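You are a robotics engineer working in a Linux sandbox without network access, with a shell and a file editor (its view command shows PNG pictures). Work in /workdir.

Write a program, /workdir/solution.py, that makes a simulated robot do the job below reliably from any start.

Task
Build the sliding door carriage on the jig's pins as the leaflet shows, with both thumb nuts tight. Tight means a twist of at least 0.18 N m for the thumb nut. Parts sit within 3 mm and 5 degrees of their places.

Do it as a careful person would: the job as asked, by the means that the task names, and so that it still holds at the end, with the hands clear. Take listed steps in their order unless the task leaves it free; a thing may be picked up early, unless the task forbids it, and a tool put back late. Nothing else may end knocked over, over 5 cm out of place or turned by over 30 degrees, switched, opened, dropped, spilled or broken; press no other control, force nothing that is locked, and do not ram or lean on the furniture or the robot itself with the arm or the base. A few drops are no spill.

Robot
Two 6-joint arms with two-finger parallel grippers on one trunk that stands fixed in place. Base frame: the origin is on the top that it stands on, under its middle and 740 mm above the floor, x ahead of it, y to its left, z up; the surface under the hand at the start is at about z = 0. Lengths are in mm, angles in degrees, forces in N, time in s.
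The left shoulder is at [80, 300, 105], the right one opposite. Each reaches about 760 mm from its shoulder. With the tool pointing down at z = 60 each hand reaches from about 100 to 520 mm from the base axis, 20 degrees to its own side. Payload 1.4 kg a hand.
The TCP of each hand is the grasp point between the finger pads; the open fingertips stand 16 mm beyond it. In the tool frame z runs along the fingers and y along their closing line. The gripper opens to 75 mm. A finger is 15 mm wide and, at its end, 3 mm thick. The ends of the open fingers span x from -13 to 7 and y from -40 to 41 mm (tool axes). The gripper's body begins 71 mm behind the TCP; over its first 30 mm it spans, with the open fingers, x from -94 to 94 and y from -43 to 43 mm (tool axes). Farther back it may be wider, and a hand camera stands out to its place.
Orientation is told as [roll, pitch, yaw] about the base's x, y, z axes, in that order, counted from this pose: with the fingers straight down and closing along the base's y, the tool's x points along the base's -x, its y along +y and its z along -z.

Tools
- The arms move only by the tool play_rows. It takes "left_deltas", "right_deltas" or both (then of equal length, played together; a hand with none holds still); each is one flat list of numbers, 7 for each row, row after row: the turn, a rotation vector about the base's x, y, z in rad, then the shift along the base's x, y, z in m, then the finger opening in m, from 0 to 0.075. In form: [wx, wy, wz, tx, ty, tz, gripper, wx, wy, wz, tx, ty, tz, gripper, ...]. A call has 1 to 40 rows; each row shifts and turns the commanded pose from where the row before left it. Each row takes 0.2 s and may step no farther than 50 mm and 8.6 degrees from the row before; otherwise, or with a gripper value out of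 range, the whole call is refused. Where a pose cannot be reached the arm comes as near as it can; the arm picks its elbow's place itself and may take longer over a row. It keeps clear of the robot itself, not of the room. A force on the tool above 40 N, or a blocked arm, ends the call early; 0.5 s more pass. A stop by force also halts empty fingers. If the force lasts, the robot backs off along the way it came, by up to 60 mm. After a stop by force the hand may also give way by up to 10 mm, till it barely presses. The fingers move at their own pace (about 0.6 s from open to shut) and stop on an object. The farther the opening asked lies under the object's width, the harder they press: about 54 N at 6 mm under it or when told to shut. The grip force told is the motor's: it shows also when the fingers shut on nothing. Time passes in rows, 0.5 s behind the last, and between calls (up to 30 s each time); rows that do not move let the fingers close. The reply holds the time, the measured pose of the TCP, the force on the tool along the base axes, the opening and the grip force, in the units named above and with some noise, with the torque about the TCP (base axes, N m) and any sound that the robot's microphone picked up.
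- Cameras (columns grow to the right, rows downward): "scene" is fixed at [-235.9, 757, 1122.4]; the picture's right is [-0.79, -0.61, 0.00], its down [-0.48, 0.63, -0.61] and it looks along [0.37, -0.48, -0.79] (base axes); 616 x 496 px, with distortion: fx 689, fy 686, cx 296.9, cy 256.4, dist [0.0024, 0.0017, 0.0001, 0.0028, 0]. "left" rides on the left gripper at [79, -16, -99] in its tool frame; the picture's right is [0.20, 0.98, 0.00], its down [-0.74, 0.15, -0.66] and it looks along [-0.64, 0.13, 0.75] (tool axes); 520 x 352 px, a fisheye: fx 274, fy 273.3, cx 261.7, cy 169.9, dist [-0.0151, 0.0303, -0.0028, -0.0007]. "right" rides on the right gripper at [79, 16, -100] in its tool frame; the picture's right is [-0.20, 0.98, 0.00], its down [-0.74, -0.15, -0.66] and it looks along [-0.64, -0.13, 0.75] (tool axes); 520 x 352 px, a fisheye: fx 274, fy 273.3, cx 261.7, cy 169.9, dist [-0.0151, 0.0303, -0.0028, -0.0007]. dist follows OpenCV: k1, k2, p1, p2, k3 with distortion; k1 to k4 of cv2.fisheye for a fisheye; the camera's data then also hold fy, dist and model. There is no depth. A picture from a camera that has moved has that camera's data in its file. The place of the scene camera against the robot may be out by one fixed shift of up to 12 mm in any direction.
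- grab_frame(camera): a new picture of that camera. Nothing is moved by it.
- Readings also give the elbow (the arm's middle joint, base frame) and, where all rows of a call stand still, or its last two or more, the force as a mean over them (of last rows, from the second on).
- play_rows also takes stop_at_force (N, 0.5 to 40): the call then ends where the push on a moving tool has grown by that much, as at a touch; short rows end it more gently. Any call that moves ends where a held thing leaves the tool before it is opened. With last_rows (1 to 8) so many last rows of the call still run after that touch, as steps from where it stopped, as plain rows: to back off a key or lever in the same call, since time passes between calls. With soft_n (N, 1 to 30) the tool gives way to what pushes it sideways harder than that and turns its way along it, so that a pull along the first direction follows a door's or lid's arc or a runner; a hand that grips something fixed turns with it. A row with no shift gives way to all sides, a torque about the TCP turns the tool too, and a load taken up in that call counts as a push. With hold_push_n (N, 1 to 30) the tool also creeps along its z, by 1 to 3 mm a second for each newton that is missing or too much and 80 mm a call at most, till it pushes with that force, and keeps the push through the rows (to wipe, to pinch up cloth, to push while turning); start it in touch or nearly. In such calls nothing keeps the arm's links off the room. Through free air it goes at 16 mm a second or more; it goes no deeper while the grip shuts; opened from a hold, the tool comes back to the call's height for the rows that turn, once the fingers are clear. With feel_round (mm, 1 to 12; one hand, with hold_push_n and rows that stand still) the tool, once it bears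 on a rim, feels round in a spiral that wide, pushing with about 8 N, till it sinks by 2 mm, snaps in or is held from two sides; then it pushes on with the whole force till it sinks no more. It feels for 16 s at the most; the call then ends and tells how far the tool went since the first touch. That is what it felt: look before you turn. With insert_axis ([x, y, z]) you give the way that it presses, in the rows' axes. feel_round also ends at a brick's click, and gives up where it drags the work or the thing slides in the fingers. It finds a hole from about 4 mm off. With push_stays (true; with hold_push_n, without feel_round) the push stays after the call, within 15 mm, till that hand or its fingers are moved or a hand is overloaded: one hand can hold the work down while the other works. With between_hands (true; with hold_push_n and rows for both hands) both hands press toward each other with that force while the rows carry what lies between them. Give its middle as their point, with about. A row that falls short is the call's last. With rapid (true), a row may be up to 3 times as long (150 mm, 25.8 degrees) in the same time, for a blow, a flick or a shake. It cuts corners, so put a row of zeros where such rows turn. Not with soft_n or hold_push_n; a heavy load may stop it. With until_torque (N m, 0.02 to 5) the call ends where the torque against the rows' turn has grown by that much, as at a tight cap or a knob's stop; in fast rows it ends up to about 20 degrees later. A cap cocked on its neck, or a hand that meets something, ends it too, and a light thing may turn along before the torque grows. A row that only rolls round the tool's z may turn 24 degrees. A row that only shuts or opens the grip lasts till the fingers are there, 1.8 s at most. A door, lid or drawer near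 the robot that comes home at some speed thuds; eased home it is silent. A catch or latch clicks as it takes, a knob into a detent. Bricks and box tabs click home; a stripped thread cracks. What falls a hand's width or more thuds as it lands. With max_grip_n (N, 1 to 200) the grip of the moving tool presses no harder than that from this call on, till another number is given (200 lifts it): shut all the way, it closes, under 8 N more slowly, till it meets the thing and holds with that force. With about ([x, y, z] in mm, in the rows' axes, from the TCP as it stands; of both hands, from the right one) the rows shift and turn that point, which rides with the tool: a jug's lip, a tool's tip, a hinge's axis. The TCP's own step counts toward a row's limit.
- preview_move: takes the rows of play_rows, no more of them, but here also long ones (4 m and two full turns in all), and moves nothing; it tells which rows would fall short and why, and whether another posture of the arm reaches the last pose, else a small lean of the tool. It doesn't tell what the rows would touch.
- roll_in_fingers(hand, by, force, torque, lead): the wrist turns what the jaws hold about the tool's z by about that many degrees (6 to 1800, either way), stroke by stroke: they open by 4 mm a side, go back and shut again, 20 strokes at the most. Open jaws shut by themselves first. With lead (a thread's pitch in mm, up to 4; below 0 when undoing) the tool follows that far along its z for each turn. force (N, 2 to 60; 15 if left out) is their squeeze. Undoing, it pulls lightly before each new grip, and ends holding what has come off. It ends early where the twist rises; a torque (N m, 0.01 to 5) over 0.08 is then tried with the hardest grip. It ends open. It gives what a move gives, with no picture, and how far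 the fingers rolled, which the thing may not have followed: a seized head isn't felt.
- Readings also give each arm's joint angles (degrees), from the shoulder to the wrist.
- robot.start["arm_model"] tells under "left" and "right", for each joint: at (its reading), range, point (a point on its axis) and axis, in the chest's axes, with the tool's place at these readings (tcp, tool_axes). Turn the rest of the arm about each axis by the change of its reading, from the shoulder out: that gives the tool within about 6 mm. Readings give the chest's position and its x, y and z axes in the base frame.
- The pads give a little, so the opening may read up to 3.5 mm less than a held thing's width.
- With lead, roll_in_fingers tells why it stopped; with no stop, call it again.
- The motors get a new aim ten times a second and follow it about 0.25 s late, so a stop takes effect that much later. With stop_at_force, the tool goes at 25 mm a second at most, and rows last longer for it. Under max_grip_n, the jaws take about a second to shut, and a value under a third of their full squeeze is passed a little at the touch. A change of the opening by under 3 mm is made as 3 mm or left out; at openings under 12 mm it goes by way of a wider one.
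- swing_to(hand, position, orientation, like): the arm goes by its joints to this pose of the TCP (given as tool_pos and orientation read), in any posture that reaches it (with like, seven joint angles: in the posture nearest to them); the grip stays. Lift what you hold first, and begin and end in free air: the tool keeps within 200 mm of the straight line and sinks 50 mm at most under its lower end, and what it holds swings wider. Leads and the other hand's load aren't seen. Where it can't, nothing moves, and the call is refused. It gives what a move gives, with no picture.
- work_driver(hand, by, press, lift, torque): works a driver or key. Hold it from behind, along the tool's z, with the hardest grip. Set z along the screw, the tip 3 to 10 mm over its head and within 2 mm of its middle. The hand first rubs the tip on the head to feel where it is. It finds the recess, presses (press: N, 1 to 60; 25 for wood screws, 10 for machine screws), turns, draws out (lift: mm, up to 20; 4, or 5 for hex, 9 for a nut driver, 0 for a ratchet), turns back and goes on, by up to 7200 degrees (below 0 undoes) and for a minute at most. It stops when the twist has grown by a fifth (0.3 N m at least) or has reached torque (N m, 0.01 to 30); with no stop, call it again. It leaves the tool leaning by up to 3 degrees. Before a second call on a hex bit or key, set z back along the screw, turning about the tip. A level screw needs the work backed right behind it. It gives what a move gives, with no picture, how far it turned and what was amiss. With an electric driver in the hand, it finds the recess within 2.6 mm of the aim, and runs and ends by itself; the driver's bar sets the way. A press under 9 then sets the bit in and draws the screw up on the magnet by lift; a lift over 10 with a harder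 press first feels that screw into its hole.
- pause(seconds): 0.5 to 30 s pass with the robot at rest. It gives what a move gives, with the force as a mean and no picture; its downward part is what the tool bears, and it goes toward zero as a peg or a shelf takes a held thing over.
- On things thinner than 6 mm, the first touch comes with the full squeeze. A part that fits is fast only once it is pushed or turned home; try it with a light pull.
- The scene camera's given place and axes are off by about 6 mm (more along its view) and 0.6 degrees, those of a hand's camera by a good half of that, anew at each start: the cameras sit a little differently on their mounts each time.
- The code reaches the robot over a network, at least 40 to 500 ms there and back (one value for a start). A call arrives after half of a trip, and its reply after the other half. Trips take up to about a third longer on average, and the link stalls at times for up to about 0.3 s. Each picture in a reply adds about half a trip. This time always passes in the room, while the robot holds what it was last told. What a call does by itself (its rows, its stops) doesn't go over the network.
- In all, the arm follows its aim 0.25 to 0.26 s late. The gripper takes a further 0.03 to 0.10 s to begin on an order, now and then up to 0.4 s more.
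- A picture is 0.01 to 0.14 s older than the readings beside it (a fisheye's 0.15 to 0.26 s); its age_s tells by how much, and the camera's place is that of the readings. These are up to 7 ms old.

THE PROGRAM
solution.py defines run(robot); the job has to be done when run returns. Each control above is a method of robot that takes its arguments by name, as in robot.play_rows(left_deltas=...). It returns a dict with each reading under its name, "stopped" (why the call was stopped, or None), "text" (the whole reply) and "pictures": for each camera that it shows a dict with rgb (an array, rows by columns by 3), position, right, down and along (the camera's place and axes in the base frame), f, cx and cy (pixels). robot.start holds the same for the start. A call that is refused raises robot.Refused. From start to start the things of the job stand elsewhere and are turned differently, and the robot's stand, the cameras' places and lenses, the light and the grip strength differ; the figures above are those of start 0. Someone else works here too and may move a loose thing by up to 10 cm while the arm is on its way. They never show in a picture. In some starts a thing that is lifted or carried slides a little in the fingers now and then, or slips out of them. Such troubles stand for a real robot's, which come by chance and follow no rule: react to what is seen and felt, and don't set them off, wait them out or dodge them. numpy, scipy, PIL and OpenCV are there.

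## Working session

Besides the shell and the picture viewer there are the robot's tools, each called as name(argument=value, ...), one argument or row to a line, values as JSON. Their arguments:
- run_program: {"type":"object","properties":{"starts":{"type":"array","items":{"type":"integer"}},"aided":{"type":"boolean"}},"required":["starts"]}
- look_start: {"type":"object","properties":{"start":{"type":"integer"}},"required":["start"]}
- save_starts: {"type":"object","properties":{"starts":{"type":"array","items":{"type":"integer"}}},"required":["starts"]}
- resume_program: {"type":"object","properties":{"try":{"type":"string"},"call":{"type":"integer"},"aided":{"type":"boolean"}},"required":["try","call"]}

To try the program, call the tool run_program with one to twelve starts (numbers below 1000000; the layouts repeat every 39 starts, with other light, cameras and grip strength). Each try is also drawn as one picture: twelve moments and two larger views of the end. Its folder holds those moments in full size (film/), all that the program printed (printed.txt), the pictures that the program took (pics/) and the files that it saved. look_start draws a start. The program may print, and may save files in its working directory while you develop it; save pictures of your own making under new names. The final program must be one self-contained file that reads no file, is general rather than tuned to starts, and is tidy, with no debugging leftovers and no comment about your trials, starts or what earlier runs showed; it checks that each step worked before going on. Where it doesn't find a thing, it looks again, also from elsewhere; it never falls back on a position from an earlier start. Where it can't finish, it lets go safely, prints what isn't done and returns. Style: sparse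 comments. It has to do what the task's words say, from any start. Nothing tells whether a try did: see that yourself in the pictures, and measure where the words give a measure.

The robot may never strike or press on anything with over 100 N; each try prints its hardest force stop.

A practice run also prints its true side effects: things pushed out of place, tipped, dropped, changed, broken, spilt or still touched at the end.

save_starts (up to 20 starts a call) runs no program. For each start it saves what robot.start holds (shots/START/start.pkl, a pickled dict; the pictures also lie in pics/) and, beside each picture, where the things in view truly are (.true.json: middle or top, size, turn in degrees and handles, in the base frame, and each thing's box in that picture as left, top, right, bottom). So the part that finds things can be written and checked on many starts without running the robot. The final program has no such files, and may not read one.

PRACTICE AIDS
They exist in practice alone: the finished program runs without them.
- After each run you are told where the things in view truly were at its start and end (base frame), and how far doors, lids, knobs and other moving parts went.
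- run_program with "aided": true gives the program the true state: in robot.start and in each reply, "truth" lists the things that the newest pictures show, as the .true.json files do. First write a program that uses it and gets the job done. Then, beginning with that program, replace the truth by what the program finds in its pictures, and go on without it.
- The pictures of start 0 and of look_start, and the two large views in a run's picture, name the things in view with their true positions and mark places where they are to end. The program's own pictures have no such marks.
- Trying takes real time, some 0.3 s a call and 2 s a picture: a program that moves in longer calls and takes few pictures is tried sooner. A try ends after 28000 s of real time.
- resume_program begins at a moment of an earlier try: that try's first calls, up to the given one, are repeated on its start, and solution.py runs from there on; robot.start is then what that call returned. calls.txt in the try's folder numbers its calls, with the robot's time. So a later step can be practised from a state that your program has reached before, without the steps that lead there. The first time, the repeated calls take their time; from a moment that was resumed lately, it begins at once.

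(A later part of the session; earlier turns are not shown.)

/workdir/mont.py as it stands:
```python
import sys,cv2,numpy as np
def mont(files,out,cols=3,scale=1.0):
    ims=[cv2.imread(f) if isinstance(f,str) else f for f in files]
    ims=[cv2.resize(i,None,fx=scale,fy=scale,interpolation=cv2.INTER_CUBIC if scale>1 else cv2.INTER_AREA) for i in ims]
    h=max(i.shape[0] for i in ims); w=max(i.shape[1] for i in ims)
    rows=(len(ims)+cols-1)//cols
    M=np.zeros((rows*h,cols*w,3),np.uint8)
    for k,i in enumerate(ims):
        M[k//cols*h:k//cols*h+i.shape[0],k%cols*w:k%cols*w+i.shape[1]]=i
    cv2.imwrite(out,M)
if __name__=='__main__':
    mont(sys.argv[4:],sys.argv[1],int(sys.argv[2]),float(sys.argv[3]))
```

View /workdir/v/a.png

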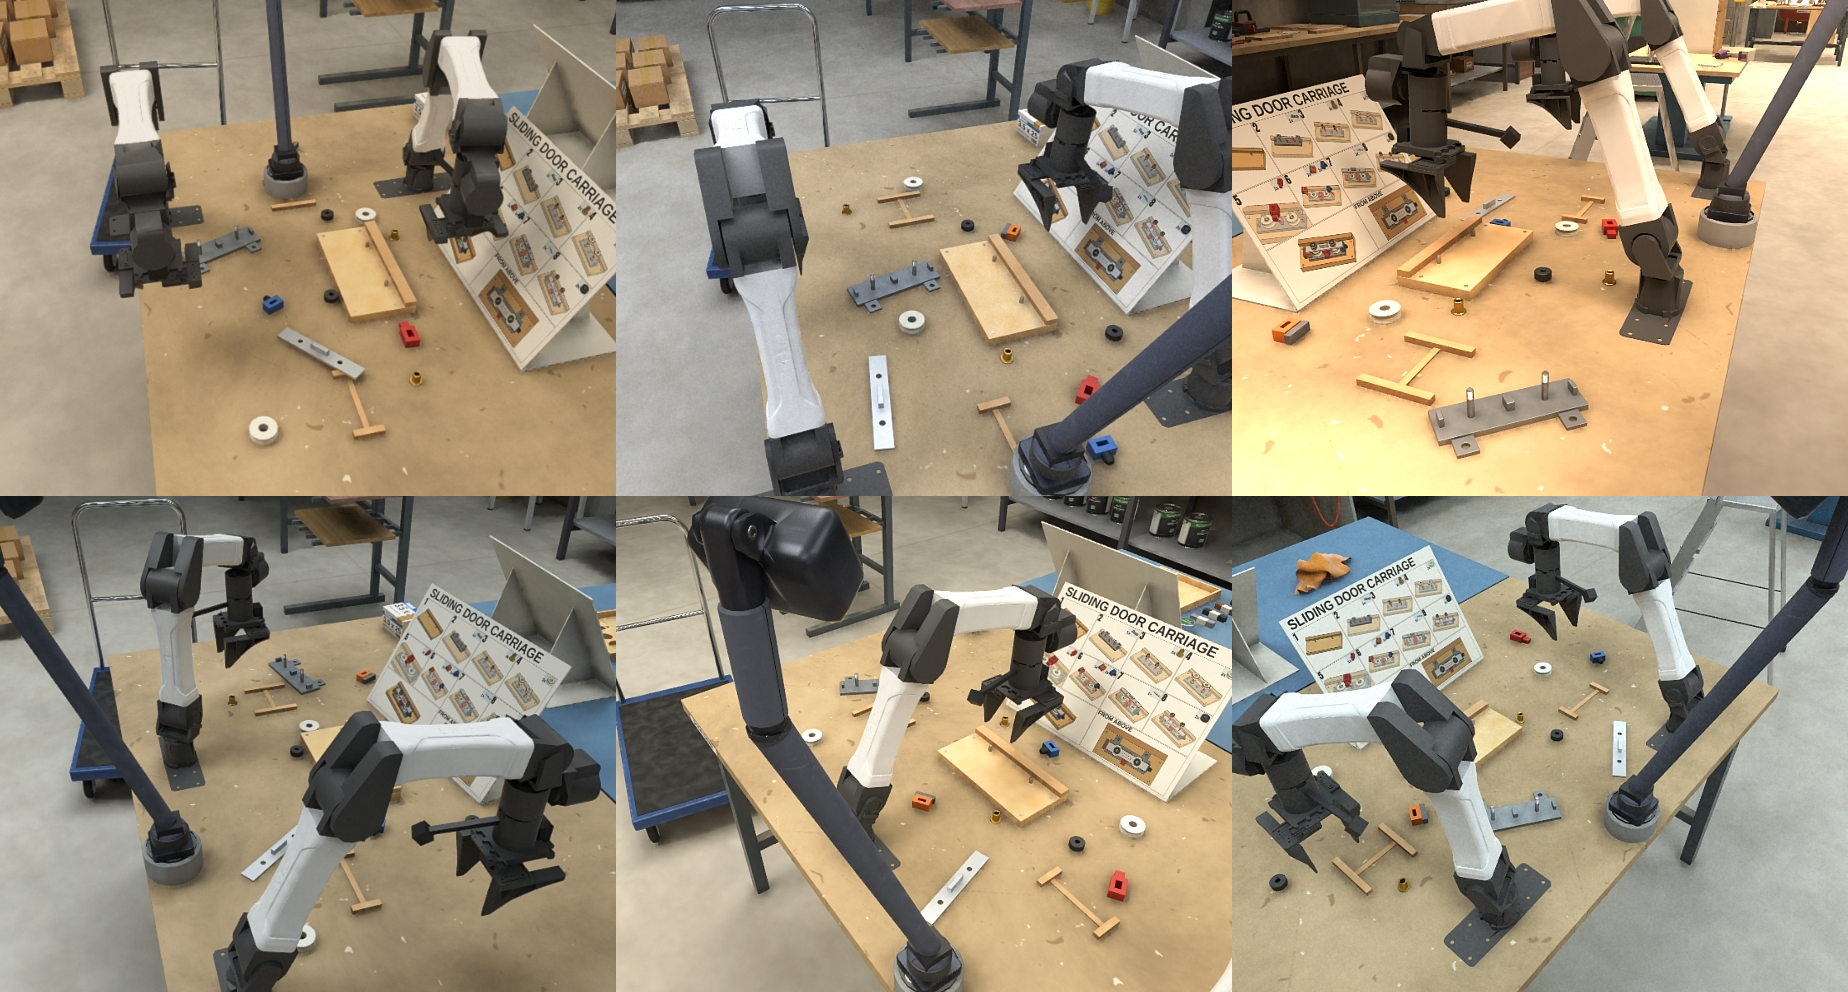

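View /workdir/v/b.png

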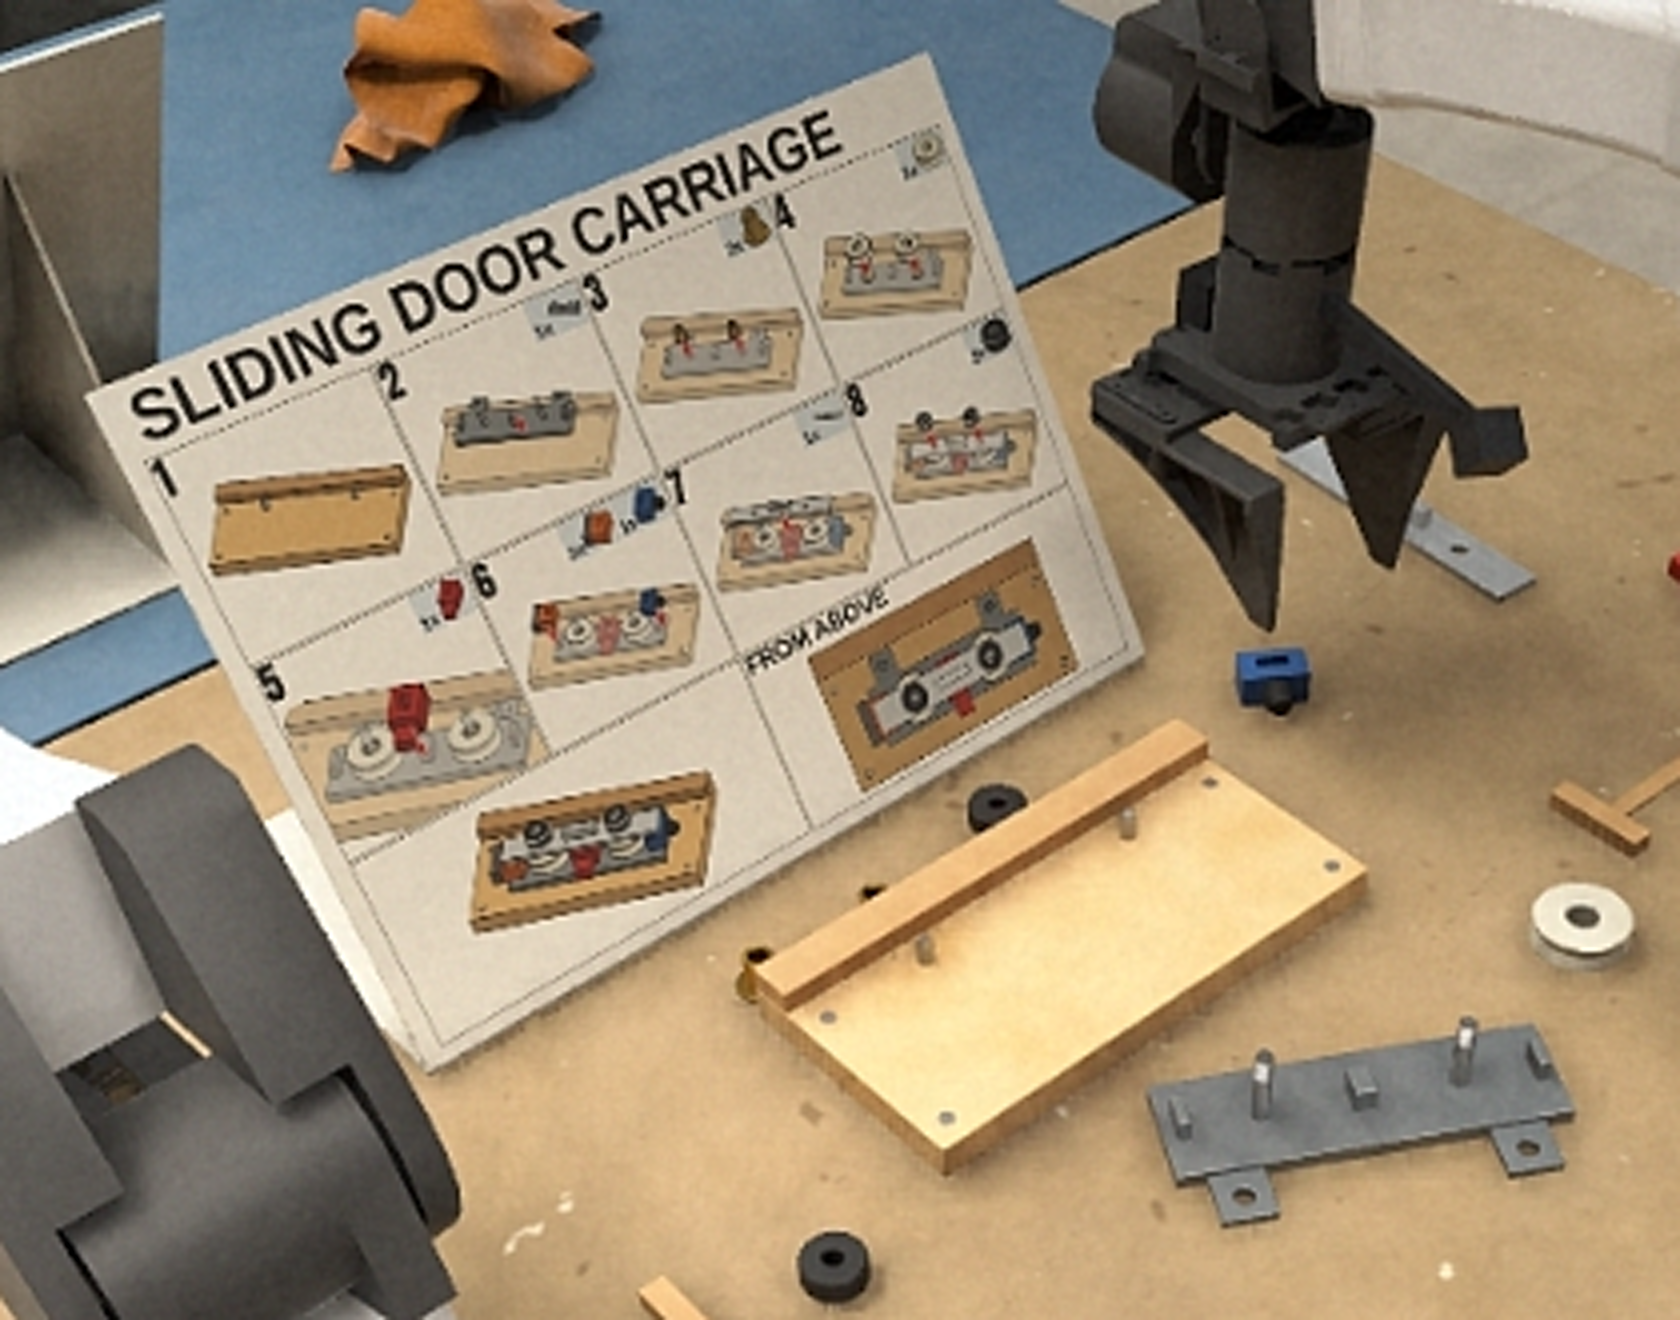

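```bash
cd /workdir; python3 - <<'E'
import json,pickle,numpy as np,collections
sz=collections.defaultdict(collections.Counter)
for s in range(39):
    t=json.load(open(f'shots/{s}/pics/000_scene.true.json'))['things']
    o=[]
    for x in t:
        sz[x['name']][tuple(x['size'])+tuple(x['foot_top_z'])+(x['tilt'],x['centre'][2])]+=1
        if 'leaf' in x['name'] or 'carton' in x['name']: continue
        c=x['centre']
        dl=np.hypot(c[0]-60,c[1]-300);dr=np.hypot(c[0]-60,c[1]+300)
        if min(dl,dr)>490 or min(dl,dr)<170: o.append(f"{x['name'].split()[-1]}({c[0]:.0f},{c[1]:.0f}) {dl:.0f}/{dr:.0f}")
        if x['tilt']>0: o.append(f"TILT {x['name']} {x['tilt']} {x['foot_top_z']}")
    print(s,o)
for k,v in sz.items(): print(k,dict(v))
print(set(k for s in range(39) for x in json.load(open(f'shots/{s}/pics/000_scene.true.json'))['things'] for k in x))
E
pip list 2>/dev/null | head -50; which gcc g++ cc
```

```text
0 ['TILT carriage frame 4 [-1.0, 57.0]', 'bush(640,270) 581/813', 'block(556,-276) 760/497']
1 ['frame(228,293) 168/616', 'TILT carriage frame 10 [0.0, 56.0]', 'bush(571,-430) 891/527']
2 ['bush(176,278) 118/590', 'wheel(574,505) 553/955']
3 ['TILT cover bar 1 [0.0, 20.0]']
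4 []
5 ['bar(157,-187) 497/149']
6 ['wheel(220,324) 162/644', 'bush(191,-263) 578/136']
7 ['bush(485,8) 516/525', 'buffer(122,-179) 483/136']
8 ['bush(210,243) 160/563']
9 ['TILT carriage frame 4 [0.0, 57.0]']
10 ['nut(470,-1) 509/507']
11 ['block(567,-329) 808/508', 'bar(128,-153) 458/162']
12 ['TILT carriage frame 10 [0.0, 56.0]', 'wiper(571,415) 524/879', 'nut(477,10) 508/520']
13 ['wheel(595,-231) 754/539']
14 []
15 []
16 ['wheel(201,211) 167/530', 'wheel(590,-436) 907/547', 'wiper(524,117) 499/624']
17 ['TILT carriage frame 4 [0.0, 55.0]', 'TILT cover bar 5 [0.0, 32.0]']
18 ['frame(526,520) 515/943', 'bush(210,352) 159/669']
19 ['frame(361,701) 501/1045', 'wheel(485,23) 507/534', 'wiper(212,299) 152/618']
20 ['bar(603,-361) 855/546']
21 ['wheel(546,365) 490/824']
22 ['block(218,-323) 643/160']
23 ['buffer(492,34) 507/546', 'nut(186,301) 126/614']
24 ['buffer(190,-368) 681/147', 'bar(193,-229) 545/151']
25 ['bush(608,88) 588/671', 'wheel(653,-179) 762/605', 'bar(517,-54) 578/519', 'TILT cover bar 5 [0.0, 30.0]']
26 []
27 ['TILT carriage frame 4 [0.0, 55.0]', 'bush(488,27) 508/539', 'wiper(160,296) 100/604']
28 ['frame(474,574) 496/967', 'bush(482,8) 513/522']
29 ['nut(539,463) 506/901']
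30 ['TILT carriage frame 8 [0.0, 54.0]', 'nut(503,41) 513/559']
31 []
32 ['TILT carriage frame 5 [0.0, 59.0]', 'wiper(581,391) 529/865', 'bar(214,-230) 552/169', 'TILT cover bar 1 [0.0, 21.0]', 'nut(208,219) 169/540']
33 ['bush(135,152) 166/458']
34 ['wheel(161,-222) 532/128', 'wiper(549,489) 524/928', 'nut(539,-65) 602/534']
35 ['wheel(122,-153) 457/160', 'nut(563,152) 524/676']
36 ['TILT cover bar 1 [0.0, 21.0]']
37 ['bush(147,255) 98/562', 'wiper(495,573) 514/975', 'nut(589,-1) 609/608']
38 ['bush(702,125) 665/770', 'wheel(761,-47) 782/745', 'nut(564,-108) 648/539', 'nut(204,-229) 548/161']
carriage frame {(170.0, 76.0, 44.0, -1.0, 57.0, 4, 28.0): 1, (170.0, 76.0, 44.0, 0.0, 56.0, 10, 28.0): 2, (170.0, 76.0, 44.0, 0.0, 44.0, 0, 22.0): 28, (170.0, 76.0, 44.0, 10.0, 54.0, 0, 32.0): 3, (170.0, 76.0, 44.0, 0.0, 57.0, 4, 29.0): 1, (170.0, 76.0, 44.0, 0.0, 55.0, 4, 28.0): 2, (170.0, 76.0, 44.0, 0.0, 54.0, 8, 27.0): 1, (170.0, 76.0, 44.0, 0.0, 59.0, 5, 30.0): 1}
axle bush {(22.0, 22.0, 19.0, 0.0, 19.0, 0, 10.0): 78}
grooved door wheel {(44.0, 44.0, 15.0, 0.0, 15.0, 0, 8.0): 78}
anti-jump block {(26.0, 54.0, 18.0, 0.0, 18.0, 0, 9.0): 39}
end buffer {(35.0, 34.0, 18.0, 0.0, 18.0, 0, 9.0): 39}
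track wiper {(31.0, 40.0, 18.0, 0.0, 18.0, 0, 9.0): 39}
cover bar {(170.0, 28.0, 17.0, 0.0, 17.0, 0, 9.0): 32, (170.0, 28.0, 17.0, 0.0, 20.0, 1, 10.0): 1, (170.0, 28.0, 17.0, 10.0, 27.0, 0, 19.0): 2, (170.0, 28.0, 17.0, 0.0, 32.0, 5, 16.0): 1, (170.0, 28.0, 17.0, 0.0, 30.0, 5, 15.0): 1, (170.0, 28.0, 17.0, 0.0, 21.0, 1, 10.0): 1, (170.0, 28.0, 17.0, 0.0, 21.0, 1, 11.0): 1}
thumb nut {(28.0, 28.0, 16.0, 0.0, 16.0, 0, 8.0): 77}
leaflet {(420.0, 193.0, 265.0, 0.0, 265.0, 0, 133.0): 38}
taped screw carton {(110.0, 80.0, 60.0, 0.0, 60.0, 0, 30.0): 17}
{'name', 'foot_top_z', 'yaw', 'box', 'tilt', 'size', 'centre'}which: no gcc in (/usr/local/sbin:/usr/local/bin:/usr/sbin:/usr/bin:/sbin:/bin)
which: no g++ in (/usr/local/sbin:/usr/local/bin:/usr/sbin:/usr/bin:/sbin:/bin)
which: no cc in (/usr/local/sbin:/usr/local/bin:/usr/sbin:/usr/bin:/sbin:/bin)
```

```bash
cd /workdir
cat > base.py <<'E'
import numpy as np, cv2
from scipy.spatial.transform import Rotation as Rot
R0=np.diag([-1.,1.,-1.])
def rpy2R(o): return Rot.from_euler('xyz',o,degrees=True).as_matrix()@R0
def R2rpy(R): return Rot.from_matrix(R@R0).as_euler('xyz',degrees=True)
def rv(v): return Rot.from_rotvec(v).as_matrix()
def logR(R): return Rot.from_matrix(R).as_rotvec()
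def camR(p):
    R=np.array([p['right'],p['down'],p['along']],float).T
    u,_,vt=np.linalg.svd(R); return u@vt
def project_c(p,X):
    X=np.asarray(X,float); d=p['dist']
    if p['model']=='fisheye':
        r=np.hypot(X[...,0],X[...,1])+1e-12; th=np.arctan2(r,X[...,2]); t2=th*th
        s=th*(1+t2*(d[0]+t2*(d[1]+t2*(d[2]+t2*d[3]))))/r
        x,y=X[...,0]*s,X[...,1]*s
    else:
        a,b=X[...,0]/X[...,2],X[...,1]/X[...,2]; r2=a*a+b*b; k=1+r2*(d[0]+r2*(d[1]+r2*d[4]))
        x=a*k+2*d[2]*a*b+d[3]*(r2+2*a*a); y=b*k+d[2]*(r2+2*b*b)+2*d[3]*a*b
    return np.stack([p['f']*x+p['cx'],p['fy']*y+p['cy']],-1)
def project(p,X): return project_c(p,(np.asarray(X,float)-p['position'])@camR(p))
def rays_c(p,uv):
    uv=np.asarray(uv,float); d=p['dist']
    x=(uv[...,0]-p['cx'])/p['f']; y=(uv[...,1]-p['cy'])/p['fy']
    if p['model']=='fisheye':
        rd=np.hypot(x,y)+1e-12; th=rd.copy()
        for _ in range(8):
            t2=th*th; th=rd/(1+t2*(d[0]+t2*(d[1]+t2*(d[2]+t2*d[3]))))
        return np.stack([x/rd*np.sin(th),y/rd*np.sin(th),np.cos(th)],-1)
    a,b=x.copy(),y.copy()
    for _ in range(8):
        r2=a*a+b*b; k=1+r2*(d[0]+r2*(d[1]+r2*d[4]))
        a,b=(x-2*d[2]*a*b-d[3]*(r2+2*a*a))/k,(y-d[2]*(r2+2*b*b)-2*d[3]*a*b)/k
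    v=np.stack([a,b,np.ones_like(a)],-1); return v/np.linalg.norm(v,axis=-1,keepdims=True)
def onplane(p,uv,z=0):
    d=rays_c(p,uv)@camR(p).T; c=np.asarray(p['position'],float)
    return c+d*((z-c[2])/d[...,2])[...,None]
E
python3 - <<'E'
from base import *
import pickle
d=pickle.load(open('shots/4/start.pkl','rb'));p=d['pictures']['scene']
for uv in [(760/4+30,1000/4),(945/4+30,1150/4),(1367/4+30,870/4),(925/4+30,960/4),(1128/4+30,837/4)]:
    print(onplane(p,uv,15))
for s in range(0,39,4):
    d=pickle.load(open(f'shots/{s}/start.pkl','rb'))
    for c in ('left','right'):
        p=d['pictures'][c]; R=rpy2R(d[c+'_orientation'])
        print(s,c,p['f'],p['fy'],p['cx'],p['cy'],p['dist'],np.round((p['position']-d[c+'_tool_pos'])@R,1),np.round(R.T@p['along'],3), p['rgb'].shape)
E
```

```text
[446.0013801   -3.66763836  15.        ]
[325.43767584  -7.19715454  15.        ]
[ 326.59373432 -260.9485382    15.        ]
[416.98073783 -72.94905928  15.        ]
[ 416.69037845 -195.48572887   15.        ]
0 left 274.0 273.3 261.7 169.9 [-0.0151  0.0303 -0.0028 -0.0007] [ 79.5 -16.  -99.3] [-0.644  0.133  0.753] (352, 520, 3)
0 right 274.0 273.3 261.7 169.9 [-0.0151  0.0303 -0.0028 -0.0007] [ 80.   16.4 -99. ] [-0.643 -0.134  0.754] (352, 520, 3)
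4 left 274.0 273.3 261.7 169.9 [-0.0151  0.0303 -0.0028 -0.0007] [ 79.  -16.2 -99.5] [-0.642  0.134  0.755] (352, 520, 3)
4 right 274.0 273.3 261.7 169.9 [-0.0151  0.0303 -0.0028 -0.0007] [ 78.7  17.3 -99.3] [-0.642 -0.133  0.755] (352, 520, 3)
8 left 274.0 273.3 261.7 169.9 [-0.0151  0.0303 -0.0028 -0.0007] [ 78.8 -16.  -99.5] [-0.644  0.133  0.754] (352, 520, 3)
8 right 274.0 273.3 261.7 169.9 [-0.0151  0.0303 -0.0028 -0.0007] [ 78.3  17.4 -98.9] [-0.643 -0.134  0.754] (352, 520, 3)
12 left 274.0 273.3 261.7 169.9 [-0.0151  0.0303 -0.0028 -0.0007] [ 78.7 -15.9 -99. ] [-0.644  0.134  0.753] (352, 520, 3)
12 right 274.0 273.3 261.7 169.9 [-0.0151  0.0303 -0.0028 -0.0007] [ 78.2  17.3 -98.9] [-0.644 -0.133  0.754] (352, 520, 3)
16 left 274.0 273.3 261.7 169.9 [-0.0151  0.0303 -0.0028 -0.0007] [ 78.8 -16.7 -99.2] [-0.643  0.131  0.754] (352, 520, 3)
16 right 274.0 273.3 261.7 169.9 [-0.0151  0.0303 -0.0028 -0.0007] [ 78.1  15.6 -99.1] [-0.642 -0.135  0.755] (352, 520, 3)
20 left 274.0 273.3 261.7 169.9 [-0.0151  0.0303 -0.0028 -0.0007] [ 78.6 -16.5 -99.3] [-0.643  0.133  0.754] (352, 520, 3)
20 right 274.0 273.3 261.7 169.9 [-0.0151  0.0303 -0.0028 -0.0007] [ 77.9  16.5 -99.2] [-0.643 -0.135  0.754] (352, 520, 3)
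24 left 274.0 273.3 261.7 169.9 [-0.0151  0.0303 -0.0028 -0.0007] [ 78.6 -16.3 -99.4] [-0.642  0.133  0.755] (352, 520, 3)
24 right 274.0 273.3 261.7 169.9 [-0.0151  0.0303 -0.0028 -0.0007] [ 78.   17.1 -98.8] [-0.643 -0.134  0.754] (352, 520, 3)
28 left 274.0 273.3 261.7 169.9 [-0.0151  0.0303 -0.0028 -0.0007] [ 79.2 -15.8 -99.1] [-0.644  0.133  0.753] (352, 520, 3)
28 right 274.0 273.3 261.7 169.9 [-0.0151  0.0303 -0.0028 -0.0007] [ 79.9  17.4 -98.6] [-0.644 -0.132  0.754] (352, 520, 3)
32 left 274.0 273.3 261.7 169.9 [-0.0151  0.0303 -0.0028 -0.0007] [ 79.7 -16.1 -98.6] [-0.643  0.134  0.754] (352, 520, 3)
32 right 274.0 273.3 261.7 169.9 [-0.0151  0.0303 -0.0028 -0.0007] [ 79.2  17.5 -98.8] [-0.643 -0.132  0.754] (352, 520, 3)
36 left 274.0 273.3 261.7 169.9 [-0.0151  0.0303 -0.0028 -0.0007] [ 79.1 -16.9 -99. ] [-0.644  0.133  0.754] (352, 520, 3)
36 right 274.0 273.3 261.7 169.9 [-0.0151  0.0303 -0.0028 -0.0007] [ 78.4  15.  -99.1] [-0.643 -0.133  0.755] (352, 520, 3)
```

```bash
cd /workdir; cat > ex1.py <<'E'
import pickle
def run(robot):
    st=dict(robot.start); log=[]
    def pose(h): return np.array(st[h+'_tool_pos'],float), rpy2R(st[h+'_orientation'])
    cmd={h:pose(h) for h in ('left','right')}
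    def go(h,p,R,g=75,still=2):
        p0,R_0=cmd[h]; dp=np.array(p)-p0; w=logR(R@R_0.T)
        n=int(max(1,np.ceil(np.linalg.norm(dp)/30),np.ceil(np.linalg.norm(w)/0.12)))
        rows=[*(w/n),*(dp/n/1000),g/1000]*n+[0,0,0,0,0,0,g/1000]*still
        r=robot.play_rows(**{h+'_deltas':[float(x) for x in rows]}); st.update(r); cmd[h]=(np.array(p,float),R)
        print(h,'cmd',np.round(p,1),np.round(R2rpy(R),1),'got',r[h+'_tool_pos'],r[h+'_orientation'],r[h+'_ft_force'],r['stopped'],list(r['pictures']),r['time'])
        return r
    def pic(c):
        r=robot.grab_frame(camera=c); log.append(r); return r
    r=go('left',[397,296,200],rpy2R([0,0,0])); print(r['text'])
    r=pic('left'); print(r['text'])
    go('right',[397,-296,200],rpy2R([0,0,0]))
    go('left',[400,100,200],rpy2R([0,0,-30])); pic('left')
    go('left',[440,0,190],rpy2R([0,0,-20])); pic('left')
    go('left',[330,20,150],rpy2R([0,0,-40])); pic('left')
    go('left',[330,300,200],rpy2R([0,0,0]))
    go('right',[440,-130,200],rpy2R([0,0,0])); pic('right')
    go('right',[470,-170,170],rpy2R([0,0,0])); pic('right')
    go('right',[470,-80,170],rpy2R([0,0,0])); pic('right')
    go('right',[470,-30,220],rpy2R([0,0,0])); pic('right')
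    go('right',[400,-130,130],rpy2R([0,0,0])); pic('right')
    go('right',[420,-130,90],rpy2R([0,0,0])); pic('right')
    go('right',[420,-130,90],rpy2R([0,0,0]),g=40); pic('right')
    go('right',[420,-130,90],rpy2R([0,0,0]),g=20); pic('right')
    go('right',[420,-130,90],rpy2R([0,0,0]),g=0); pic('right')
    pic('scene')
    go('right',[280,-150,130],rpy2R([0,0,30])); pic('right')
    go('right',[250,-170,90],rpy2R([0,0,-30])); pic('right')
    go('right',[230,-150,80],rpy2R([0,0,60])); pic('right')
    go('right',[200,-130,80],rpy2R([0,0,140])); pic('right')
    pickle.dump(log,open('log.pkl','wb'))
E
cat base.py ex1.py > solution.py
```

```text
(no output)
```

run_program(
  starts=[4],
  aided=true,
)

```text
start 4: the program ran to its end; ended at 31 s after 37 calls; force stops 1, the hardest at 40 N; side effects: rc wheel1 is still touched; picture: runs/004_start4/film.png
truly, at the start (base frame, mm): carriage frame middle [222.0, -151.0, 22.0], turned 60.0 degrees; axle bush middle [460.0, -18.0, 10.0], turned 3.0 degrees; grooved door wheel middle [533.0, 176.0, 8.0], turned -68.0 degrees; axle bush middle [457.0, -80.0, 10.0], turned -89.0 degrees; grooved door wheel middle [237.0, -304.0, 8.0], turned -91.0 degrees; anti-jump block middle [356.0, -553.0, 9.0], turned 77.0 degrees; end buffer middle [448.0, -325.0, 9.0], turned 146.0 degrees; track wiper middle [233.0, 300.0, 9.0], turned -92.0 degrees; cover bar middle [510.0, -485.0, 9.0], turned 177.0 degrees; thumb nut middle [308.0, 61.0, 8.0], turned -8.0 degrees; thumb nut middle [469.0, -163.0, 8.0], turned 149.0 degrees; leaflet middle [608.0, -89.0, 133.0], turned -89.0 degrees; taped screw carton middle [750.0, 410.0, 30.0], turned -84.0 degrees
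truly, at the end (base frame, mm): carriage frame middle [222.0, -151.0, 22.0], turned 60.0 degrees; axle bush middle [460.0, -18.0, 10.0], turned 3.0 degrees; grooved door wheel middle [533.0, 176.0, 8.0], turned -68.0 degrees; axle bush middle [457.0, -80.0, 10.0], turned -89.0 degrees; grooved door wheel middle [230.0, -285.0, 8.0], turned -85.0 degrees; anti-jump block middle [356.0, -553.0, 9.0], turned 77.0 degrees; end buffer middle [448.0, -325.0, 9.0], turned 146.0 degrees; track wiper middle [233.0, 300.0, 9.0], turned -92.0 degrees; cover bar middle [510.0, -485.0, 9.0], turned 177.0 degrees; thumb nut middle [308.0, 61.0, 8.0], turned -8.0 degrees; thumb nut middle [469.0, -163.0, 8.0], turned 149.0 degrees
]
right_gripper_width: 74.9
right_grasp_force: 0.0
right_joint angles: [0.4, 25.8, 0.0, 73.6, 82.1, 89.9, 0.4]
right_elbow: [195.1, -298.9, 343.0]
left joints allow a turn about the tool's z of: [120.0, -120.0]
chest position: [-0.1, -0.0, 105.0]
chest axes: [[1.0, 0.0, 0.0], [0.0, 1.0, 0.0], [0.0, 0.0, 1.0]]
taken
right cmd [ 397 -296  200] [0. 0. 0.] got [394.8, -296.7, 148.1] [0.1, 1.2, 0.1] [-0.3, -0.4, 0.3] None [] 2.0
left cmd [400 100 200] [  0.   0. -30.] got [396.5, 220.4, 151.5] [-0.5, -0.4, -11.5] [1.8, -0.6, 0.3] None [] 3.2
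left cmd [440   0 190] [  0.   0. -20.] got [400.9, 205.7, 147.6] [-0.2, -0.6, -10.0] [-2.4, 1.6, -1.4] None [] 4.1
left cmd [330  20 150] [  0.   0. -40.] got [293.0, 225.3, 105.6] [-0.3, -0.5, -29.1] [0.5, 0.2, -0.1] None [] 5.9
left cmd [330 300 200] [0. 0. 0.] got [291.3, 505.9, 155.8] [0.0, -0.7, 10.2] [-0.7, -1.0, -0.7] None [] 9.0
right cmd [ 440 -130  200] [0. 0. 0.] got [399.4, -270.1, 149.7] [0.2, 0.2, 0.2] [-0.2, -2.0, -0.4] None [] 9.9
right cmd [ 470 -170  170] [0. 0. 0.] got [432.0, -307.1, 118.1] [0.1, 0.4, -0.1] [-1.1, 0.5, 0.1] None [] 11.3
right cmd [470 -80 170] [0. 0. 0.] got [431.0, -219.2, 117.4] [0.2, 0.3, 0.2] [1.2, 1.1, 0.3] None [] 12.9
right cmd [470 -30 220] [0. 0. 0.] got [431.0, -210.8, 125.5] [0.2, 0.3, 0.1] [-1.9, -1.3, -0.3] None [] 13.8
right cmd [ 400 -130  130] [0. 0. 0.] got [361.6, -310.4, 34.6] [0.1, 0.9, -0.1] [1.3, 0.2, 0.3] None [] 16.0
right cmd [ 420 -130   90] [0. 0. 0.] got [370.5, -311.1, 18.3] [0.0, 0.3, -0.1] [-0.1, 0.2, 1.3] stopped in row 3 (right hand): the force on the tool passed its limit at 40 N (the readings are from after the stop); the commanded pose is now the measured one [] 17.2
right cmd [ 420 -130   90] [0. 0. 0.] got [370.6, -311.2, 18.2] [0.0, 0.3, -0.1] [-0.6, 0.3, 0.1] None [] 18.6
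right cmd [ 420 -130   90] [0. 0. 0.] got [370.7, -311.3, 18.2] [0.0, 0.2, -0.1] [-0.3, -0.1, -0.4] None [] 20.3
right cmd [ 420 -130   90] [0. 0. 0.] got [370.7, -311.0, 18.2] [0.0, 0.2, 0.0] [0.4, 0.1, 0.6] None [] 21.7
right cmd [ 280 -150  130] [ 0.  0. 30.] got [232.3, -332.7, 58.6] [-0.1, 0.0, 29.7] [0.9, -0.1, -0.2] None [] 23.9
right cmd [ 250 -170   90] [  0.   0. -30.] got [214.9, -342.3, 37.7] [-0.2, 0.2, -1.1] [0.3, -0.3, 0.8] None [] 25.7
right cmd [ 230 -150   80] [ 0.  0. 60.] got [198.3, -323.1, 27.3] [-0.9, 0.3, 87.6] [0.4, 0.0, 0.8] None [] 29.6
right cmd [ 200 -130   80] [  0.   0. 140.] got [197.0, -322.2, 27.4] [-0.8, 0.6, 93.5] [0.7, -0.4, 0.9] None [] 30.7
```

```bash
cd /workdir; ls runs/004_start4 runs/004_start4/pics | head -40; head -60 runs/004_start4/printed.txt; head -12 runs/004_start4/calls.txt | cut -c1-400
```

```text
runs/004_start4:
calls.txt
film
film.png
log.pkl
pics
printed.txt
solution.py

runs/004_start4/pics:
000_left.json
000_left.png
000_right.json
000_right.png
000_scene.json
000_scene.png
002_left.json
002_left.png
005_left.json
005_left.png
007_left.json
007_left.png
010_left.json
010_left.png
013_right.json
013_right.png
016_right.json
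016_right.png
018_right.json
018_right.png
020_right.json
020_right.png
022_right.json
022_right.png
025_right.json
025_right.png
027_right.json
027_right.png
029_right.json
029_right.png
left cmd [397 296 200] [0. 0. 0.] got [395.7, 295.7, 152.2] [-0.4, 0.3, -0.1] [-1.1, 1.1, -1.1] None [] 1.0
time: 1.0
left_tool_pos: [395.7, 295.7, 152.2]
left_orientation: [-0.4, 0.3, -0.1]
left_ft_force: [-1.1, 1.1, -1.1]
left_torque: [0.01, 0.0, 0.0]
left_gripper_width: 74.9
left_grasp_force: 0.1
left_joint angles: [0.5, 25.5, 0.0, 67.1, 87.7, 89.6, 0.4]
left_elbow: [194.0, 299.0, 343.0]
left hand out of reach, approached as far as the arm can: row 2 (row 2: joint 4 at its end (1 is at the shoulder); short by 20.0 mm and 0.0 degrees)
right_tool_pos: [396.0, -296.7, 122.5]
right_orientation: [0.1, 1.6, 0.0]
right_ft_force: [-0.4, -0.6, -0.5]
right_torque: [0.03, -0.02, 0.01]
right_gripper_width: 74.9
right_grasp_force: 0.0
right_joint angles: [0.4, 25.8, 0.0, 73.6, 82.1, 89.9, 0.4]
right_elbow: [195.1, -298.9, 343.0]
left joints allow a turn about the tool's z of: [120.0, -120.0]
chest position: [-0.1, -0.0, 105.0]
chest axes: [[1.0, 0.0, 0.0], [0.0, 1.0, 0.0], [0.0, 0.0, 1.0]]
taken
right cmd [ 397 -296  200] [0. 0. 0.] got [394.8, -296.7, 148.1] [0.1, 1.2, 0.1] [-0.3, -0.4, 0.3] None [] 2.0
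left cmd [400 100 200] [  0.   0. -30.] got [396.5, 220.4, 151.5] [-0.5, -0.4, -11.5] [1.8, -0.6, 0.3] None [] 3.2
left cmd [440   0 190] [  0.   0. -20.] got [400.9, 205.7, 147.6] [-0.2, -0.6, -10.0] [-2.4, 1.6, -1.4] None [] 4.1
left cmd [330  20 150] [  0.   0. -40.] got [293.0, 225.3, 105.6] [-0.3, -0.5, -29.1] [0.5, 0.2, -0.1] None [] 5.9
left cmd [330 300 200] [0. 0. 0.] got [291.3, 505.9, 155.8] [0.0, -0.7, 10.2] [-0.7, -1.0, -0.7] None [] 9.0
right cmd [ 440 -130  200] [0. 0. 0.] got [399.4, -270.1, 149.7] [0.2, 0.2, 0.2] [-0.2, -2.0, -0.4] None [] 9.9
right cmd [ 470 -170  170] [0. 0. 0.] got [432.0, -307.1, 118.1] [0.1, 0.4, -0.1] [-1.1, 0.5, 0.1] None [] 11.3
right cmd [470 -80 170] [0. 0. 0.] got [431.0, -219.2, 117.4] [0.2, 0.3, 0.2] [1.2, 1.1, 0.3] None [] 12.9
right cmd [470 -30 220] [0. 0. 0.] got [431.0, -210.8, 125.5] [0.2, 0.3, 0.1] [-1.9, -1.3, -0.3] None [] 13.8
right cmd [ 400 -130  130] [0. 0. 0.] got [361.6, -310.4, 34.6] [0.1, 0.9, -0.1] [1.3, 0.2, 0.3] None [] 16.0
right cmd [ 420 -130   90] [0. 0. 0.] got [370.5, -311.1, 18.3] [0.0, 0.3, -0.1] [-0.1, 0.2, 1.3] stopped in row 3 (right hand): the force on the tool passed its limit at 40 N (the readings are from after the stop); the commanded pose is now the measured one [] 17.2
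right cmd [ 420 -130   90] [0. 0. 0.] got [370.6, -311.2, 18.2] [0.0, 0.3, -0.1] [-0.6, 0.3, 0.1] None [] 18.6
right cmd [ 420 -130   90] [0. 0. 0.] got [370.7, -311.3, 18.2] [0.0, 0.2, -0.1] [-0.3, -0.1, -0.4] None [] 20.3
right cmd [ 420 -130   90] [0. 0. 0.] got [370.7, -311.0, 18.2] [0.0, 0.2, 0.0] [0.4, 0.1, 0.6] None [] 21.7
right cmd [ 280 -150  130] [ 0.  0. 30.] got [232.3, -332.7, 58.6] [-0.1, 0.0, 29.7] [0.9, -0.1, -0.2] None [] 23.9
right cmd [ 250 -170   90] [  0.   0. -30.] got [214.9, -342.3, 37.7] [-0.2, 0.2, -1.1] [0.3, -0.3, 0.8] None [] 25.7
right cmd [ 230 -150   80] [ 0.  0. 60.] got [198.3, -323.1, 27.3] [-0.9, 0.3, 87.6] [0.4, 0.0, 0.8] None [] 29.6
right cmd [ 200 -130   80] [  0.   0. 140.] got [197.0, -322.2, 27.4] [-0.8, 0.6, 93.5] [0.7, -0.4, 0.9] None [] 30.7
1 1.0 s play_rows
2 1.0 s grab_frame
3 2.0 s play_rows
4 3.2 s play_rows
5 3.3 s grab_frame
6 4.1 s play_rows
7 4.1 s grab_frame
8 5.9 s play_rows
9 6.0 s grab_frame
10 9.0 s play_rows
11 9.9 s play_rows
12 9.9 s grab_frame
```

```bash
cd /workdir; cat >> base.py <<'E'

class Kin:
    """Screw-axis model of one arm; q holds the six real joints in degrees."""
    REAL=[0,1,3,4,5,6]
    def __init__(s,m,chest):
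        g=lambda k:np.array(m[k],float)[s.REAL]
        s.q0=g('at'); s.lim=g('range'); s.pt=g('point')+chest
        s.ax=g('axis'); s.ax/=np.linalg.norm(s.ax,axis=1)[:,None]
        s.tcp=np.array(m['tcp'])+chest
        u,_,vt=np.linalg.svd(np.array(m['tool_axes']).T); s.Rt=u@vt
        s.K=[np.array([[0,-a[2],a[1]],[a[2],0,-a[0]],[-a[1],a[0],0]]) for a in s.ax]
        s.K2=[k@k for k in s.K]
    def fk(s,q,jac=False):
        R=np.eye(3); t=np.zeros(3); P=[];A=[]
        for i,d in enumerate(np.radians(np.asarray(q)-s.q0)):
            P.append(R@s.pt[i]+t); A.append(R@s.ax[i])
            Q=np.eye(3)+np.sin(d)*s.K[i]+(1-np.cos(d))*s.K2[i]
            t=t+R@(s.pt[i]-Q@s.pt[i]); R=R@Q
        p=R@s.tcp+t
        if not jac: return p,R@s.Rt
        P=np.array(P);A=np.array(A)
        return p,R@s.Rt,np.vstack([np.cross(A,p-P).T,A.T]),P,A
    def ik(s,p,R,q,margin=2.):
        q=np.array(q,float); W=np.array([1,1,1,200,200,200.])
        for _ in range(60):
            p1,R1,J,_,_=s.fk(q,True)
            e=np.r_[p-p1,logR(R@R1.T)]*W
            if np.abs(e).max()<0.05: return q
            J=J*W[:,None]
            d=np.degrees(np.linalg.solve(J.T@J+25*np.eye(6),J.T@e))
            d*=min(1,20/np.abs(d).max())
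            qn=np.clip(q+d,s.lim[:,0]+margin,s.lim[:,1]-margin)
            if np.abs(qn-q).max()<1e-3: break
            q=qn
        return None
E
python3 - <<'E'
from base import *
import pickle
d=pickle.load(open('shots/4/start.pkl','rb'))
log=pickle.load(open('runs/004_start4/log.pkl','rb'))
K={h:Kin(d['arm_model'][h],np.array(d['chest position'])) for h in('left','right')}
print(log[0].keys())
for r in log[::2]:
    for h in K:
        q=np.array(r[h+'_joint angles'])[Kin.REAL]; p,R=K[h].fk(q)
        print(h,q,np.round(p-r[h+'_tool_pos'],1),np.round(np.degrees(logR(R@rpy2R(r[h+'_orientation']).T)),1))
k=K['left']
for pitch in (0,-15,-30,-45):
  for yaw in (0,90):
    print('pitch',pitch,'yaw',yaw)
    for z in (250,200,150,120,90,60,20):
        ok=[]
        for r in range(40,760,10):
            R=rv([0,np.radians(pitch),0])@rpy2R([0,0,yaw])
            q=k.ik(np.array([60+r,300,z]),R,[0,25,75,79+pitch,90,yaw])
            if q is not None: ok.append(r)
        print('  z',z,(ok[0],ok[-1],len(ok)) if ok else None)
print(log[3]['truth'] if 'truth' in log[3] else None)
E
```

```text
dict_keys(['stopped', 'text', 'taken', 'truth', 'pictures'])Traceback (most recent call last):
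  File "<stdin>", line 9, in <module>
KeyError: 'left_joint angles'
```

```bash
cd /workdir; python3 - <<'E'
from base import *
import pickle
d=pickle.load(open('shots/4/start.pkl','rb'))
K={h:Kin(d['arm_model'][h],np.array(d['chest position'])) for h in('left','right')}
k=K['left']
print(k.fk([0.5, 25.5, 67.1, 87.7, 89.6, 0.4])[0])
for pitch in (10,0,-15,-30,-45,-60):
  for yaw in (0,90):
    print('pitch',pitch,'yaw',yaw,end=': ')
    for z in (250,200,150,120,90,60,20):
        ok=[]
        for r in range(40,760,10):
            R=rv([0,np.radians(pitch),0])@rpy2R([0,0,yaw])
            q=k.ik(np.array([60+r,300,z]),R,[0,25,75,79+pitch,90,yaw])
            if q is not None: ok.append(r)
        print(f' z{z}',(ok[0],ok[-1]) if ok else None,end='')
    print()
E
python3 mont.py v/a.png 3 1.2 runs/004_start4/pics/{005_left,007_left,010_left,013_right,018_right,020_right}.png
```

```text
[395.75368945 295.65787739 152.04012907]
pitch 10 yaw 0:  z250 None z200 None z150 None z120 (90, 280) z90 (40, 340) z60 (40, 370) z20 (40, 400)
pitch 10 yaw 90:  z250 None z200 None z150 None z120 (150, 300) z90 (80, 370) z60 (40, 400) z20 (40, 440)
pitch 0 yaw 0:  z250 None z200 None z150 (130, 320) z120 (70, 380) z90 (40, 410) z60 (40, 440) z20 (40, 460)
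pitch 0 yaw 90:  z250 None z200 None z150 (160, 370) z120 (110, 420) z90 (70, 450) z60 (40, 480) z20 (40, 500)
pitch -15 yaw 0:  z250 None z200 (150, 390) z150 (80, 450) z120 (60, 480) z90 (40, 500) z60 (40, 510) z20 (40, 530)
pitch -15 yaw 90:  z250 None z200 (170, 450) z150 (110, 500) z120 (90, 530) z90 (70, 540) z60 (50, 560) z20 (40, 570)
pitch -30 yaw 0:  z250 (150, 450) z200 (90, 500) z150 (60, 530) z120 (50, 550) z90 (40, 570) z60 (40, 580) z20 (60, 590)
pitch -30 yaw 90:  z250 (170, 510) z200 (130, 550) z150 (110, 580) z120 (100, 600) z90 (100, 610) z60 (80, 620) z20 (40, 630)
pitch -45 yaw 0:  z250 (90, 540) z200 (60, 580) z150 (50, 610) z120 (60, 620) z90 (90, 640) z60 (110, 650) z20 (130, 660)
pitch -45 yaw 90:  z250 (150, 590) z200 (140, 630) z150 (130, 650) z120 (130, 670) z90 (120, 680) z60 (110, 680) z20 (60, 690)
pitch -60 yaw 0:  z250 (40, 620) z200 (40, 650) z150 (120, 680) z120 (150, 690) z90 (170, 700) z60 (180, 700) z20 (270, 710)
pitch -60 yaw 90:  z250 (160, 660) z200 (160, 690) z150 (150, 710) z120 (150, 720) z90 (140, 730) z60 (120, 730) z20 (80, 740)
```

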